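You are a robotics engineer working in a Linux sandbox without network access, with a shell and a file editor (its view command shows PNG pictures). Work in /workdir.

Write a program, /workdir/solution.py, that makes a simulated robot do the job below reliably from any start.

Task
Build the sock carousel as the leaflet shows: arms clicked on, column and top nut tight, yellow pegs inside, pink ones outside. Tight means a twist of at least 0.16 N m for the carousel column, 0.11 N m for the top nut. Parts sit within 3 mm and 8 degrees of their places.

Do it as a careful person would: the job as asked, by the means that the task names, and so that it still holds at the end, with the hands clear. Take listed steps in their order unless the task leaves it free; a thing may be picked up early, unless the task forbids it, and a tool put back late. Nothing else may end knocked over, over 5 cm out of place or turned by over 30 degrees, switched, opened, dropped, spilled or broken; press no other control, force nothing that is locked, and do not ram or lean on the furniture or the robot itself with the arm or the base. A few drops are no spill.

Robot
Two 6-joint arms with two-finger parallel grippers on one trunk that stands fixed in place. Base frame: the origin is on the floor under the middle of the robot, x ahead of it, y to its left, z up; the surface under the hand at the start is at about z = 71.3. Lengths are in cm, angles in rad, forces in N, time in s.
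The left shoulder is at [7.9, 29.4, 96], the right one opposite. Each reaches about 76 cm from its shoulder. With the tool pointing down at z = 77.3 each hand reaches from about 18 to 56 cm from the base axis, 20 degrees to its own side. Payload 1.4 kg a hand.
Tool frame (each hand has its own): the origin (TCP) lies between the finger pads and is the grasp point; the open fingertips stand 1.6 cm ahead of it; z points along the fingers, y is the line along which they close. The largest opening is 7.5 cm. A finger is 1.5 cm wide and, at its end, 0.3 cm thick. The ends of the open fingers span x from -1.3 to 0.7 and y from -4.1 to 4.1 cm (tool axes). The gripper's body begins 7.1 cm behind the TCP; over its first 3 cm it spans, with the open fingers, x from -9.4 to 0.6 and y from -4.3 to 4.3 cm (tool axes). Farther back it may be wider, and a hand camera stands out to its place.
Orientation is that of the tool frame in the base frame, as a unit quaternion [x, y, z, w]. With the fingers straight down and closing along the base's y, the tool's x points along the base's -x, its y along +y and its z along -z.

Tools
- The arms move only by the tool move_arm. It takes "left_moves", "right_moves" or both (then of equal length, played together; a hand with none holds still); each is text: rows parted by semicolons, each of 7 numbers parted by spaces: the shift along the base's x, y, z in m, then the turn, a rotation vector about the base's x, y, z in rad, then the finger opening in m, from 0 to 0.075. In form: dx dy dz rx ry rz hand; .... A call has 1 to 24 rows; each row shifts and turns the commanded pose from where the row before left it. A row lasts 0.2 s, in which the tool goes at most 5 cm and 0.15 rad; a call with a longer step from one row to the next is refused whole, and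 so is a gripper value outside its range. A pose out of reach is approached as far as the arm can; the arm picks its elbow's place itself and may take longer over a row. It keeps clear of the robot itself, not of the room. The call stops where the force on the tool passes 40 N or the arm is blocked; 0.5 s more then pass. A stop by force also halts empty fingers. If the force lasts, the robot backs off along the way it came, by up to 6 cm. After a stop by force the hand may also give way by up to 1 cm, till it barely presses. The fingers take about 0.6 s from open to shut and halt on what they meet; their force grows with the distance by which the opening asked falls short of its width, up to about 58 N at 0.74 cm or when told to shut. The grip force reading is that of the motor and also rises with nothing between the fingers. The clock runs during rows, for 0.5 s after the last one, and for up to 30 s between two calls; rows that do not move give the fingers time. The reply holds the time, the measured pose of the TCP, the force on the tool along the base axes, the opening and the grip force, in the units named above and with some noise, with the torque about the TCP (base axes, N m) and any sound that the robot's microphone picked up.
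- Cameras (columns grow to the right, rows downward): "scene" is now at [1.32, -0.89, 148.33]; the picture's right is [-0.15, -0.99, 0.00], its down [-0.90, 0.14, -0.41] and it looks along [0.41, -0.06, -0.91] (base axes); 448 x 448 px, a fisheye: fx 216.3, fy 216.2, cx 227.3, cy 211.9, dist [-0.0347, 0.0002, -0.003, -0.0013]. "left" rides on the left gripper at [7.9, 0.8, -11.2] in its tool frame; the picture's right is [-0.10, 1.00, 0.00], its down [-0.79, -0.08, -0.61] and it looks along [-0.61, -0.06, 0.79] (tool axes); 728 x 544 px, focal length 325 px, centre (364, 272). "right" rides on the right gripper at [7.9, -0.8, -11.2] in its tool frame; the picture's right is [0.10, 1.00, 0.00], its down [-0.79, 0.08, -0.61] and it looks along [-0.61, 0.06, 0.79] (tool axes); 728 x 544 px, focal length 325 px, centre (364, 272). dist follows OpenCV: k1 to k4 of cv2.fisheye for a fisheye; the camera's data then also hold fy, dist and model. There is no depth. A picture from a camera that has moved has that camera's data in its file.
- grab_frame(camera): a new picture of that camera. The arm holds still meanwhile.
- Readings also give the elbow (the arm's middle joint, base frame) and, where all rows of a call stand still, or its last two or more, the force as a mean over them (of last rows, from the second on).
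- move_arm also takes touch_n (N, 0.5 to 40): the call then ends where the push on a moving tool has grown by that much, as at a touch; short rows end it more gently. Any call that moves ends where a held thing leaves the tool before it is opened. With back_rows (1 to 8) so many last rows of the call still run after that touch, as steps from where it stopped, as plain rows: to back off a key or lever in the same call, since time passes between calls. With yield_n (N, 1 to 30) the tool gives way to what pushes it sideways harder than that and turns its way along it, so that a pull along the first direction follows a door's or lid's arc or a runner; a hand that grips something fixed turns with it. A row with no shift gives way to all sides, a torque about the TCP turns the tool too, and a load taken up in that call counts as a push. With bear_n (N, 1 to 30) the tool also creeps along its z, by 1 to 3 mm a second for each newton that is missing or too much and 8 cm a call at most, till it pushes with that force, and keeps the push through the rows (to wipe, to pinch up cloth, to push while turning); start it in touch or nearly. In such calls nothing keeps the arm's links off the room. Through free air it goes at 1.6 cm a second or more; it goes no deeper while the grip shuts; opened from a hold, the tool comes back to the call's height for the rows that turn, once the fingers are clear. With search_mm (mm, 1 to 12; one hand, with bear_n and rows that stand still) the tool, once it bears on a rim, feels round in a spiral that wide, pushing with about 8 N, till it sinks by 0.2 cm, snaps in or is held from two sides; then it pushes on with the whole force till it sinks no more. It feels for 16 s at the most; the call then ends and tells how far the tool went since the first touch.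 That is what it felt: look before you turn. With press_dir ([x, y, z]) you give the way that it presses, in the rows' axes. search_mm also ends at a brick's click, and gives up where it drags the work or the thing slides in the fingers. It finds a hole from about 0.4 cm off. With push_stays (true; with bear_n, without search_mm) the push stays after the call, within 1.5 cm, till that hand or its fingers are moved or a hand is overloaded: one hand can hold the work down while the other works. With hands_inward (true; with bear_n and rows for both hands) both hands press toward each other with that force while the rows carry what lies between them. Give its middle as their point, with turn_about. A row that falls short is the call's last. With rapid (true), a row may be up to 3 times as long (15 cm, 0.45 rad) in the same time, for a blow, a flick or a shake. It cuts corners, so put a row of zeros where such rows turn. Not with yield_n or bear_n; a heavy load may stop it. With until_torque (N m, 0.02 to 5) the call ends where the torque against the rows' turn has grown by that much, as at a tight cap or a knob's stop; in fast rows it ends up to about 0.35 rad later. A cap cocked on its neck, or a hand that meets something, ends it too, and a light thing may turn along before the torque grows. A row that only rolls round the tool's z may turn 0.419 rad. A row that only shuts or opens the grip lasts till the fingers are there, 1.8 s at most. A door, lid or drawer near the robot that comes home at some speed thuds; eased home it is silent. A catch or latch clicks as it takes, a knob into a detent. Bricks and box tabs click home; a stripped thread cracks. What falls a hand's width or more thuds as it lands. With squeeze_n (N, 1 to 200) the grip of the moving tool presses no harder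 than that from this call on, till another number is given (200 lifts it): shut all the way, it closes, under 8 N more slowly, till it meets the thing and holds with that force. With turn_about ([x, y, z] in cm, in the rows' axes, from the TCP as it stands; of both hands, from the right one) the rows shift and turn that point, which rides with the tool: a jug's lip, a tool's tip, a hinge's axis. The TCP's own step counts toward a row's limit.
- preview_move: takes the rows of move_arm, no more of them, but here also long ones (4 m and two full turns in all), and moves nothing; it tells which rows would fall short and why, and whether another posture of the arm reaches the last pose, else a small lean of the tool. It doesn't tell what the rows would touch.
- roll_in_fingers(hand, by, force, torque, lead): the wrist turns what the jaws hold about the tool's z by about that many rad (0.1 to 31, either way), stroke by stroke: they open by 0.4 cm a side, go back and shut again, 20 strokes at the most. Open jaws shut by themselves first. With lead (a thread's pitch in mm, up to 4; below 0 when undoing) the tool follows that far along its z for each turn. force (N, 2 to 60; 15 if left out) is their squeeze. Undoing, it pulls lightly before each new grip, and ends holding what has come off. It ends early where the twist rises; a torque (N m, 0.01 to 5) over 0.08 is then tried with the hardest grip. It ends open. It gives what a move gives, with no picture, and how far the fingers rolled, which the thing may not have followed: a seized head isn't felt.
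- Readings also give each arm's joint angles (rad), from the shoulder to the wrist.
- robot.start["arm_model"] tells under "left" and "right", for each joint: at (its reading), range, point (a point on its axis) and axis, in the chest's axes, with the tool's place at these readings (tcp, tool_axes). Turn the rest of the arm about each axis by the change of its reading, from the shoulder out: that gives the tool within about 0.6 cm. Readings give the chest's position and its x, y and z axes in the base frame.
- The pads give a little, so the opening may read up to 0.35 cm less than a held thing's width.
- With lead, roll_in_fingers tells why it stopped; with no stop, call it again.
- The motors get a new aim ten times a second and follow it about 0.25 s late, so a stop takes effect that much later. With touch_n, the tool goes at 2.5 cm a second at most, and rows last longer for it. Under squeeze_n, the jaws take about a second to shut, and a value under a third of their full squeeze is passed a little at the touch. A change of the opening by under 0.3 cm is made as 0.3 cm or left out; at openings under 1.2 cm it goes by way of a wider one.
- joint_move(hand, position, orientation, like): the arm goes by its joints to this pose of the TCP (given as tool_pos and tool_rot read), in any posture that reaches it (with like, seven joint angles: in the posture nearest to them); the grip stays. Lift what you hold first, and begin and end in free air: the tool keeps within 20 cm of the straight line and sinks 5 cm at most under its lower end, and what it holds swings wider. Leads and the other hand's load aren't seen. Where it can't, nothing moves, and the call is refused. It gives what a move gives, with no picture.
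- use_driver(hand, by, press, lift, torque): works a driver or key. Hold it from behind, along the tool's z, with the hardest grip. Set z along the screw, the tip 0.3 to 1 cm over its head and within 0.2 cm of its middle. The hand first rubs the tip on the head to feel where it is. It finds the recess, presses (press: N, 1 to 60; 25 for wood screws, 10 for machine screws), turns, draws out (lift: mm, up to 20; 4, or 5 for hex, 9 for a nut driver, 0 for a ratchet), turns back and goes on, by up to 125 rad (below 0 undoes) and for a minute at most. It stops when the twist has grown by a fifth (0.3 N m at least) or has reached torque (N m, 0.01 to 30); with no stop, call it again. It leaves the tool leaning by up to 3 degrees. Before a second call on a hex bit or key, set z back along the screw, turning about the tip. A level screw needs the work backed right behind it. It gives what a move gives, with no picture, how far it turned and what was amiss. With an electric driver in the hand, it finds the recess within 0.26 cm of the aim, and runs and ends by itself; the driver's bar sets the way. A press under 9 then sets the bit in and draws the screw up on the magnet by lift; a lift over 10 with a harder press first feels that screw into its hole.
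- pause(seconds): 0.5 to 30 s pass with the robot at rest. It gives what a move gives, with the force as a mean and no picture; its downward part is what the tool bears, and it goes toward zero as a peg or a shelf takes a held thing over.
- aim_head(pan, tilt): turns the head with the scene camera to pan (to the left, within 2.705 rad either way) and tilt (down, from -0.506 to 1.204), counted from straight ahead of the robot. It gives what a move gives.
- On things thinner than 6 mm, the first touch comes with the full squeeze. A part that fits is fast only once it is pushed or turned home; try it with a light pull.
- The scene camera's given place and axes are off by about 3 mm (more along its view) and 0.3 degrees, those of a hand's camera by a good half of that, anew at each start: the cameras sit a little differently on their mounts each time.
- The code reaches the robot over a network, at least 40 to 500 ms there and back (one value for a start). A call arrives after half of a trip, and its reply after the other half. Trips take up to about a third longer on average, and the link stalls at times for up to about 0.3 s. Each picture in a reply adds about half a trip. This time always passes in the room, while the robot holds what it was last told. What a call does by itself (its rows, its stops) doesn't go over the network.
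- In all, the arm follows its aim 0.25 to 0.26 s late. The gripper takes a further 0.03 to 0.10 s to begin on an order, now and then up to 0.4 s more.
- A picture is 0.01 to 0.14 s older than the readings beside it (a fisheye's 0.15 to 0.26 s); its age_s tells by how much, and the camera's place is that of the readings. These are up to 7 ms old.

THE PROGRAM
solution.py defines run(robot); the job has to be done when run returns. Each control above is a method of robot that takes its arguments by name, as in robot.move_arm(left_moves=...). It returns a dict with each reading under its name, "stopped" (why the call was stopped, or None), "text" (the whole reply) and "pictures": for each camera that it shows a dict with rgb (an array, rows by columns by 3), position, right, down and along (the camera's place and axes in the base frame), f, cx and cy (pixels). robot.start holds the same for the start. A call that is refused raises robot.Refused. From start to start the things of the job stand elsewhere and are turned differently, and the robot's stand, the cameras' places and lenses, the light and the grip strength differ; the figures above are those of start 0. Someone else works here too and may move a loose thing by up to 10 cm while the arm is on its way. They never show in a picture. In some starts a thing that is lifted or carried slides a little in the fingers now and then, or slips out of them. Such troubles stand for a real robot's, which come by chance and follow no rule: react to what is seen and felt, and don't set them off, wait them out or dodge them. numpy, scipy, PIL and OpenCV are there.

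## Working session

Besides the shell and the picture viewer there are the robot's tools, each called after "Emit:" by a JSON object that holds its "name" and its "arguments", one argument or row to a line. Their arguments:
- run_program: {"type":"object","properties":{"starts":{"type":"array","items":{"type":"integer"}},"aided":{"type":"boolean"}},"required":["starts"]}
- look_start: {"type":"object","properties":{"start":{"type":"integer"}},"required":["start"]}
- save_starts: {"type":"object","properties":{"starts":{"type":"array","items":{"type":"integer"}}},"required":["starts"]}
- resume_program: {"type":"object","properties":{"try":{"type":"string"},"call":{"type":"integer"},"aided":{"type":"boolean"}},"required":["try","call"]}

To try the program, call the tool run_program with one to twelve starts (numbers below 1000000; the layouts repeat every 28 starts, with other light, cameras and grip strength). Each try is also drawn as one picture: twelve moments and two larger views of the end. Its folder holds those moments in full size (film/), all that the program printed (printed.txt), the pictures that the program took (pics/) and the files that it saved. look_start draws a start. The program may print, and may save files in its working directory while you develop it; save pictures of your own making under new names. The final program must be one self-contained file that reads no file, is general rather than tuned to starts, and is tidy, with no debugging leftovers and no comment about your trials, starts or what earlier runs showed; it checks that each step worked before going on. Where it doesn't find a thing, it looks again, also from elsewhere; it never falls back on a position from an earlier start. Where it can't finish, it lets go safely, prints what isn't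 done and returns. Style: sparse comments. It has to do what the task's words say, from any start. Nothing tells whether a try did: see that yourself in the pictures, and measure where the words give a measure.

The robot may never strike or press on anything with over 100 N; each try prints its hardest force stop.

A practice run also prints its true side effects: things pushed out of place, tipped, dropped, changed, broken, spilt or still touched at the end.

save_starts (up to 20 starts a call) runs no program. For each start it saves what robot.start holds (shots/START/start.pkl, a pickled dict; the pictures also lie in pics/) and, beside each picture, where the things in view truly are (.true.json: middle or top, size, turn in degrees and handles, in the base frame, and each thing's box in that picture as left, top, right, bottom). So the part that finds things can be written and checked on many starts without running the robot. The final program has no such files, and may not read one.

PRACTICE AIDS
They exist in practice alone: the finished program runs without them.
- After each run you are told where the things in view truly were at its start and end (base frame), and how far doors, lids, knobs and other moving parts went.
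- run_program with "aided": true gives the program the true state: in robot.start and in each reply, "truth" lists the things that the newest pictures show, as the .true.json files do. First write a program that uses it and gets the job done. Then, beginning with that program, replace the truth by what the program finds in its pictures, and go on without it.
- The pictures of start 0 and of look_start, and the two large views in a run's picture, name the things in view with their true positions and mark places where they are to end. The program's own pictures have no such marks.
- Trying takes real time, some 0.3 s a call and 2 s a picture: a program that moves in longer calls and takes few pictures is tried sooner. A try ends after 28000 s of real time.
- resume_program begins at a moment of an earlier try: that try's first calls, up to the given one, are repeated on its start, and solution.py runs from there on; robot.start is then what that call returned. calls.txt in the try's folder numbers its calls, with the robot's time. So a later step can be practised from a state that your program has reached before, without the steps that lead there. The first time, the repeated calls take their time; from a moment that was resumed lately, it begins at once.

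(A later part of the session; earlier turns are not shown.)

```bash
cd /workdir; for s in 1 2 3 5; do echo "== $s"; awk '/\] move /{k=$3; printf "\n%s %s %s lean%s:", $1,$3,$(NF>0?($4=="peg"?6:5):0),($4=="peg"?$7$9:$6)} /\] dip/{printf " %s",$3} /\] seated/{printf " | seated"} /\] inspect/{if(!d)printf " h%s",($4=="peg"?$6:$5)}' runs/047_start$s/printed.txt | cut -c1-170; echo; done
```

```text
== 1

[43] column right lean[-1.57]:
[45] column right lean[-1.57]:
[62] column right lean[-0.7]:
[65] column right lean[-0.87]:
[88] column right lean[-1.05]: 0.90 | seated h0.33
[176] hub right lean[0.35]: 1.10 | seated h-0.01
[204] arm right lean[0.35]: -0.01 -0.07 0.02 0.66 | seated h0.11
[262] arm left lean[0.7]: 0.25 0.27 0.84 | seated h0.01
[320] arm left lean[0.17]: -0.05 -0.02 0.02 0.75 | seated h0.08
[377] arm right lean[0.17]:
[395] arm left lean[0.35]: 0.15 0.17 0.10 0.85 | seated h0.01
[494] nut right lean[0.52]: 0.53 | seated h0.46
[602] yellow right lean[0.35][1.38]: 0.12 0.66 | seated h0.00
[656] yellow right lean[0.52][1.38]: 0.65 | seated h0.24
[700] yellow right lean[0.35][1.38]:
[717] yellow right lean[0.35][1.38]:
[732] yellow right lean[0.35][1.38]:
[748] yellow right lean[0.52][1.38]: 0.37 0.45 | seated h0.03
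[797] yellow right lean[-0.52][1.38]: 0.37 0.32 0.40 | seated h3.90 h1.45

== 2

[44] arm left lean[0.17]:
[62] column left lean[1.19]:
[64] column left lean[-0.87]:
[107] column left lean[-0.87]:
[115] column left lean[-1.05]:
[117] column left lean[-1.05]:
[157] column left lean[-1.05]:
[161] column left lean[1.31]: 0.75 | seated h0.12
[265] hub right lean[0.7]: 0.93 | seated h0.02
[295] arm left lean[0.35]: 0.57 | seated h0.07
[329] arm left lean[0.]:
[331] arm left lean[0.]:
[333] arm left lean[0.52]: 0.79 | seated h0.04
[367] arm right lean[0.52]: 0.34 0.87 | seated h0.07
[409] arm left lean[0.]: 0.63 | seated h0.07
[436] nut right lean[0.91]: 0.45 | seated
[545] yellow left lean[0.35][1.38]: 0.63 | seated h0.16
[588] yellow left lean[0.35][1.38]: 0.16 0.21 0.13 0.01 0.13 0.08 0.01 0.00 0.17 0.02 0.06 0.06 0.04 0.09
[851] yellow left lean[0.52][1.38]:
[856] yellow left lean[0.35][1.38]: 0.61 | seated h-0.04
[896] yellow right lean[0.7][1.38]: 0.25 0.23 0.24 0.18 0.32 0.22 0.31 0.35 0.32 0.24 0.14 0.39 0.28 0.16
[1106] yellow right lean[0.7][1.38]: 0.31 0.32 0.31 0.26 0.31 0.32 0.40 0.25 0.19 0.27 0.25 0.42 | seated h1.35 h2.85
[1341] yellow right lean[0.7][1.98]: 0.68 | seated h0.08

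== 3

[47] pink right lean[0.][1.38]:
[65] yellow right lean[0.][1.38]:
[82] yellow right lean[0.17][1.38]:
[98] column right lean[1.31]: 0.43 | seated h0.00
[250] hub right lean[0.17]: 1.02 | seated h-0.00
[276] arm right lean[0.35]: 0.73 | seated h0.06
[300] arm right lean[0.17]: 0.80 | seated h0.08
[326] arm right lean[0.52]: 0.21 0.71 | seated h0.03
[370] arm right lean[0.]: 0.73 | seated h0.07
[398] nut right lean[0.35]: 0.55 | seated h0.58
[502] yellow right lean[0.17][1.38]: 0.68 | seated h-0.04
[527] yellow right lean[0.52][1.38]: 0.33 0.32 0.27 0.33 0.45 | seated
[634] yellow right lean[-0.26][1.38]: 0.66 | seated h1.04 h0.19
[671] yellow right lean[0.][1.38]: 0.69 | seated h0.01
[699] pink right lean[0.35][1.38]: 0.52 | seated h0.12
[739] pink right lean[0.35][1.38]:
[760] pink right lean[0.52][1.38]:
[783] pink right lean[0.][1.38]: 0.82 | seated h0.06
[817] pink right lean[0.17][1.38]:
[855] pink right lean[0.17][1.38]: 0.58 | seated h0.05
[894] pink right lean[-0.26][1.38]: 0.84 | seated h0.33 h0.00 h-0.06 h0.07 h0.03 h-0.01 h-0.02 h0.02 h0.06 h0.99 h0.18 h0.13 h0.17 h0.23 h0.10 h0.19 h-0.03 h0.95

== 5

[45] arm right lean[0.17]:
[62] pink right lean[0.][1.38]:
[79] arm right lean[0.17]:
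[95] column right lean[-1.05]:
[104] column right lean[1.31]:
[109] column right lean[-1.05]:
[112] column right lean[-1.31]:
[114] column right lean[1.22]:
[131] column right lean[1.19]: 0.40 -0.01 0.03 0.02 -0.00 0.29 0.16 -0.00 0.11 0.02 0.31 -0.01 0.47 | seated h0.39
[345] hub right lean[0.7]: 1.00 | seated h0.07
[367] arm right lean[0.35]: 0.63 | seated h0.06
[396] arm right lean[0.17]: 0.74 | seated h0.06
[426] arm right lean[0.35]: 0.77 | seated h-0.02 h-0.01 h-0.02 h-0.00
[470] arm right lean[0.17]: 0.70 | seated h0.02
[499] nut right lean[0.35]: 0.45 | seated h0.69
[602] yellow right lean[0.17][1.38]: 0.63 | seated h0.07
[637] yellow right lean[0.17][1.38]: 0.55 | seated h0.02
[673] yellow right lean[0.17][1.38]: 0.55 | seated h0.02
[719] yellow right lean[0.17][1.38]: -0.08 -0.13 -0.19 -0.14 -0.19 -0.20 -0.08 -0.09 -0.11 -0.16 -0.13 -0.22 -0.05 -0.05
[995] yellow right lean[0.17][1.38]:
[1011] yellow right lean[0.17][1.38]: 0.02 0.00 0.04 -0.04 -0.06 -0.19 -0.22 -0.22 -0.26 -0.20 -0.22 -0.17 -0.15 -0.17
[1294] yellow right lean[0.17][1.38]:
[1296] yellow right lean[-0.26][1.98]:
```

```bash
cd /workdir; cat dev/ovs.py; for r in "2 588 640" "2 896 950" "5 719 790"; do set -- $r; echo "== $r"; awk -v a=$2 -v b=$3 '{n=$1; gsub(/[\[\]]/,"",n); if(n+0>=a && n+0<=b) print}' runs/047_start$1/printed.txt | cut -c1-170; done
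```

```text
import sys,glob,cv2,numpy as np
d=sorted(glob.glob('/workdir/runs/%03d_start%s'%(int(sys.argv[1].partition('.')[0]),sys.argv[1].partition('.')[2] or '*')))[0]
F=sorted(glob.glob(d+'/ov_*.jpg')); N=[int(f[-8:-4]) for f in F]; print(N)
want=eval(sys.argv[2]); nc=int(sys.argv[3]); sc=float(sys.argv[4])
ims=[cv2.imread(f) for k,(f,n) in enumerate(zip(F,N)) if n in want or k-len(F) in want]
ims=[cv2.resize(i,(int(800*sc),int(740*sc)),interpolation=cv2.INTER_AREA) for i in ims]
while len(ims)%nc: ims.append(0*ims[0])
cv2.imwrite('/workdir/dev/a.png',np.vstack([np.hstack(ims[i:i+nc]) for i in range(0,len(ims),nc)]))
== 2 588 640
   [588] met 0.67/57 0.82/256 seat  dz 0.04 spun [-0.05  0.05 -0.02] [-0.3 -0.2 15.5] [(-166.0, 0)]
[588] inspect yellow peg 3 0.16 met 0.77 30.00 colour 0.98 0.29
[588] move yellow peg 1.45 left [0.35] [0.06] [1.38] 1 [53.2   4.11 76.65]
[590] confirm yellow peg 0.92 50.89 1.00 [ 0.11  0.01 -0.01 -0.   -0.    0.01] [ 0.   -0.   -0.01]
[593] confirm yellow peg 0.94 62.06 1.00 [-0.15 -0.11 -0.01  0.   -0.    0.  ] [ 0.01 -0.01 -0.01]
[595] pick miss [-0.11  0.05 -0.04  0.    0.   -0.  ]
   [599] met 0.85/57 0.86/106 0.77/286 seat [ 1.95 -0.01  5.76] dz 0.02 spun [0.   0.01 0.09] [-0.1 -0.8 14.8] [(-166.0, 0)]
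[599]    miss [ 6.6  26.84 -4.2   0.07 -0.23 -0.57]
   [605] met 0.93/58 0.89/112 0.71/298 seat [ 1.95 -0.04  5.78] dz -0.07 spun [-0.    0.01  0.08] [ 0.2 -0.7 14.5] [(-167.0, 0)]
[605]    miss [-1.29 -4.75 -0.14 -0.    0.15 -0.38]
   [611] met 0.89/58 0.81/132 0.74/274 seat [ 2.27 -0.13  5.59] dz 0.07 spun [-0.01  0.03  0.12] [-0.7 -0.6 14.4] [(-167.0, 0)]
[611]    miss [ 3.95  8.82  0.3   0.61 -0.58  0.79]
   [614] met 0.95/58 0.82/131 0.70/295 seat [ 2.08 -0.13  5.69] dz 0.05 spun [-0.02  0.03  0.11] [-0.  -0.3 14.2] [(-167.0, 0)]
[614]    miss [-2.64 -4.06 -0.01 -0.21  0.88  0.5 ]
[618] dip 0.16 [-3.2  0.8  4.6] [([27.2, 22.4, 89.5], 103.0, 2, 86.8)]
   [620] met 0.91/58 0.90/131 0.75/294 seat [ 2.   -0.14  5.72] dz -0.05 spun [-0.01  0.02  0.09] [ 0.3 -0.5 14.4] [(-167.0, 0)]
[620]    miss [ 0.27  4.15 -1.59  1.01  0.37  0.35]
   [625] met 0.90/58 0.78/116 0.71/297 seat [ 2.04 -0.14  5.72] dz 0.07 spun [-0.    0.01  0.09] [ 0.1 -0.7 14.4] [(-167.0, 0)]
[625]    miss [ 1.54 -3.09  0.51 -0.08 -0.25  0.17]
   [628] met 0.92/58 0.79/127 0.70/296 seat [ 2.24 -0.11  5.6 ] dz 0.05 spun [ 0.   -0.    0.08] [ 0.  -0.7 14.3] [(-167.0, 0)]
[628]    miss [ 2.03  1.21  0.23 -0.01 -0.83  0.2 ]
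   [630] met 0.91/57 0.77/133 0.70/297 seat [ 2.01 -0.14  5.7 ] dz 0.05 spun [-0.    0.01  0.1 ] [ 0.1 -0.6 14.6] [(-167.0, 0)]
[630]    miss [-2.14  0.45 -0.07  0.35  0.9   0.22]
[632] dip 0.21 [-2.2  0.6  9.8] [([27.1, 22.3, 89.5], 104.0, 1, 86.8)]
   [634] met 0.93/57 0.84/127 0.72/305 seat [ 2.   -0.14  5.73] dz 0.00 spun [0.01 0.02 0.09] [ 0.2 -0.6 14.1] [(-167.0, 0)]
[634]    miss [ 0.84  1.22 -1.04  0.55 -0.11  0.11]
   [639] met 0.88/58 0.88/130 0.72/286 seat [ 2.29 -0.16  5.56] dz -0.01 spun [0.   0.01 0.1 ] [ 0.  -0.5 14. ] [(-167.0, 0)]
[639]    miss [ 2.32  3.23 -0.15  0.75 -1.13  0.76]
== 2 896 950
   [896] met 0.67/69 0.51/310 seat  dz -0.02 spun [0.06 0.03 0.17] [-1.7  1.6 10.7] [(-169.0, 0)]
[896] inspect yellow peg 0 -0.04 met 0.87 30.00 colour 0.98 0.29
[896] move yellow peg 2.18 right [0.7] [0.24] [1.38] 1 [ 56.94 -20.79  76.65]
[900] confirm yellow peg 0.92 56.82 0.99 [-0.   -0.13  0.22  0.    0.   -0.07] [-0.01  0.03  0.02]
[902] confirm yellow peg 0.88 73.22 0.96 [-0.04  0.23  0.08 -0.    0.    0.03] [-0.05  0.13  0.08]
[905] pick miss [ 0.03 -0.    0.08 -0.   -0.   -0.  ]
   [910] met 0.76/63 0.75/51 0.61/227 seat [3.49 0.1  4.73] dz 0.16 spun [-0.03  0.11 -0.02] [ 0.5  0.2 12.6] [(-169.0, 0)]
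[910]    miss [ 4.14 -3.4  -1.4  -1.25 -1.43  0.2 ]
   [914] met 0.86/67 0.65/50 0.69/238 seat [3.62 0.08 4.82] dz 0.03 spun [0.   0.07 0.01] [ 0.5 -0.  13.3] [(-168.0, 0)]
[914]    miss [ 0.43  3.86 -0.31  0.06  0.04 -0.06]
   [919] met 0.90/62 0.58/50 0.61/240 seat [3.4  0.1  5.08] dz 0.12 spun [-0.    0.21 -0.07] [ 0.4 -0.2 13.4] [(-168.0, 0)]
[919]    miss [-2.02 -2.84 -0.16 -0.42  0.89  0.54]
   [924] met 0.90/64 0.60/58 0.65/276 seat [3.38 0.08 5.11] dz 0.03 spun [0.   0.1  0.01] [ 0.5 -0.2 13.4] [(-168.0, 0)]
[924]    miss [ 0.47 -1.35  0.75 -0.04  0.58 -0.09]
[929] dip 0.25 [-1.6 -4.2  4.9] [([27.2, 22.2, 89.5], -77.0, 2, 86.8)]
   [931] met 0.87/64 0.64/58 0.67/276 seat [3.41 0.07 5.09] dz 0.05 spun [0.01 0.11 0.  ] [ 0.4 -0.2 13.3] [(-168.0, 0)]
[931]    miss [ 0.22 -0.35  0.94 -0.14  0.31 -0.3 ]
   [933] met 0.91/64 0.64/58 0.66/269 seat [3.41 0.07 5.09] dz 0.02 spun [0.02 0.09 0.03] [ 0.6 -0.  13.2] [(-168.0, 0)]
[933]    miss [ 0.92 -0.04  0.78 -0.06  0.3  -0.32]
   [938] met 0.89/60 0.70/51 0.65/244 seat [3.38 0.06 5.12] dz 0.05 spun [-0.01  0.15 -0.03] [ 0.6  0.  13.2] [(-168.0, 0)]
[938]    miss [ 0.51  0.14 -0.85  0.14  0.44 -0.34]
[939] dip 0.23 [-2.8 -2.3  2.5] [([27.2, 22.2, 89.5], -77.0, 2, 86.8)]
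   [941] met 0.97/64 0.57/57 0.65/272 seat [3.39 0.07 5.12] dz 0.05 spun [0.01 0.12 0.  ] [ 0.4  0.1 13.1] [(-168.0, 0)]
[941]    miss [ 1.19 -0.81  0.75 -0.17  0.26 -0.45]
   [946] met 0.94/64 0.60/54 0.67/273 seat [3.39 0.04 5.13] dz 0.00 spun [0.01 0.04 0.04] [ 0.8  0.1 13.2] [(-168.0, 0)]
[946]    miss [ 1.18  0.31  0.12 -0.    0.15 -0.52]
== 5 719 790
   [719] met 0.88/125 0.74/338 seat  dz 0.07 spun [-0.   -0.08  0.09] [  0.3   0.2 -31.1] [(-121.0, 0)]
[719] inspect yellow peg 3 0.02 met 0.90 30.00 colour 0.98 0.29
[719] move yellow peg 2.00 right [0.17] [0.02] [1.38] 2 [ 50.77 -26.58  76.64]
[721] confirm yellow peg 0.96 27.00 1.00 [-0.02 -0.1   0.03  0.    0.    0.01] [-0.    0.    0.01]
[724] confirm yellow peg 0.78 57.00 0.75 [ 0.02  0.03 -0.    0.   -0.   -0.04] [ 0. -0. -0.]
[725] pick miss [ 0.12  0.03  0.04  0.   -0.01 -0.  ]
   [729] met 0.87/51 0.82/89 0.73/264 seat [0.88 0.01 5.89] dz 0.03 spun [-0.01  0.05  0.12] [ -0.6   0.1 -31.9] [(-121.0, 0)]
[729]    miss [ 3.63 15.61 -2.97  0.08 -0.95 -0.17]
   [733] met 0.85/52 0.84/91 0.72/263 seat [1.06 0.   5.83] dz 0.02 spun [-0.01  0.04  0.12] [ -0.4  -0.3 -31.7] [(-121.0, 0)]
[733]    miss [ 1.26 -0.9  -0.34  0.03 -0.63  0.14]
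   [736] met 0.88/52 0.85/82 0.78/269 seat [ 1.31 -0.    5.73] dz 0.03 spun [-0.01  0.02  0.1 ] [ -0.   -0.2 -31.4] [(-121.0, 0)]
[736]    miss [ 1.32  0.49 -0.41  0.12 -1.2   0.43]
   [741] met 0.83/53 0.86/82 0.75/262 seat [ 1.44 -0.02  5.65] dz 0.04 spun [0.01 0.02 0.11] [ -0.3  -0.6 -31.6] [(-121.0, 0)]
[741]    miss [ 2.16  1.62 -0.42  0.74 -0.83 -0.14]
[746] dip -0.08 [-3.1 -0.7  7.5] [([32.0, -16.9, 89.5], 146.0, 7, 86.7)]
   [748] met 0.92/52 0.78/117 0.75/279 seat [ 1.13 -0.01  5.74] dz 0.05 spun [0.04 0.02 0.1 ] [ -0.6  -0.3 -31.9] [(-121.0, 0)]
[748]    miss [-1.4   4.77 -1.09  1.05  0.29  0.6 ]
   [751] met 0.89/52 0.83/97 0.75/250 seat [ 1.17 -0.01  5.71] dz 0.05 spun [0.03 0.01 0.11] [ -0.5  -0.6 -31.9] [(-121.0, 0)]
[751]    miss [ 1.12 -2.67  0.06 -0.   -0.19  0.18]
   [754] met 0.89/52 0.91/88 0.74/266 seat [ 1.37 -0.02  5.62] dz 0.05 spun [0.05 0.01 0.1 ] [ -0.5  -0.7 -31.9] [(-121.0, 0)]
[754]    miss [ 1.55  1.58 -0.1   0.1  -0.71  0.08]
   [759] met 0.80/53 0.84/87 0.73/272 seat [ 1.57 -0.05  5.53] dz 0.06 spun [0.05 0.01 0.11] [ -0.5  -0.8 -31.9] [(-121.0, 0)]
[759]    miss [ 1.78  0.39 -0.23  0.13 -1.2   0.52]
[764] dip -0.13 [-2.2 -1.8  8.2] [([32.2, -17.0, 89.5], 147.0, 9, 86.7)]
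   [766] met 0.86/53 0.80/113 0.74/272 seat [ 1.48 -0.04  5.52] dz 0.05 spun [0.06 0.01 0.11] [ -0.6  -0.5 -32. ] [(-121.0, 0)]
[766]    miss [-0.04  4.51 -1.48  0.96  0.07  0.28]
   [772] met 0.82/54 0.87/105 0.74/263 seat [ 1.75 -0.06  5.41] dz 0.06 spun [0.03 0.02 0.11] [ -0.4  -0.1 -32.1] [(-121.0, 0)]
[772]    miss [ 1.41 -1.67  0.43 -0.01 -0.67  0.56]
   [774] met 0.91/52 0.87/102 0.74/272 seat [ 1.36 -0.05  5.55] dz 0.06 spun [0.03 0.03 0.1 ] [ -0.4  -0.1 -31.8] [(-121.0, 0)]
[774]    miss [-3.25  0.58  0.2   0.28  1.27  0.44]
   [779] met 0.84/54 0.85/105 0.74/250 seat [ 1.49 -0.05  5.49] dz 0.06 spun [ 0.03 -0.01  0.12] [ -0.4  -0.8 -31.8] [(-121.0, 0)]
[779]    miss [ 2.21 -0.2   0.07 -0.   -0.15 -0.06]
[781] dip -0.19 [-4.5 -1.7  9.5] [([32.2, -17.1, 89.5], 146.0, 8, 86.8)]
   [783] met 0.89/54 0.80/101 0.74/274 seat [ 1.42 -0.05  5.49] dz -0.12 spun [ 0.07 -0.06  0.26] [  0.   -0.2 -31.6] [(-121.0, 0)]
[783]    miss [-0.87  3.44 -1.53  0.25  0.19  0.5 ]
   [788] met 0.84/54 0.85/102 0.76/270 seat [ 1.56 -0.06  5.44] dz 0.05 spun [0.03 0.01 0.13] [ -0.4  -0.5 -32. ] [(-121.0, 0)]
[788]    miss [ 1.61 -0.08 -0.22  0.32 -0.49  0.58]
```

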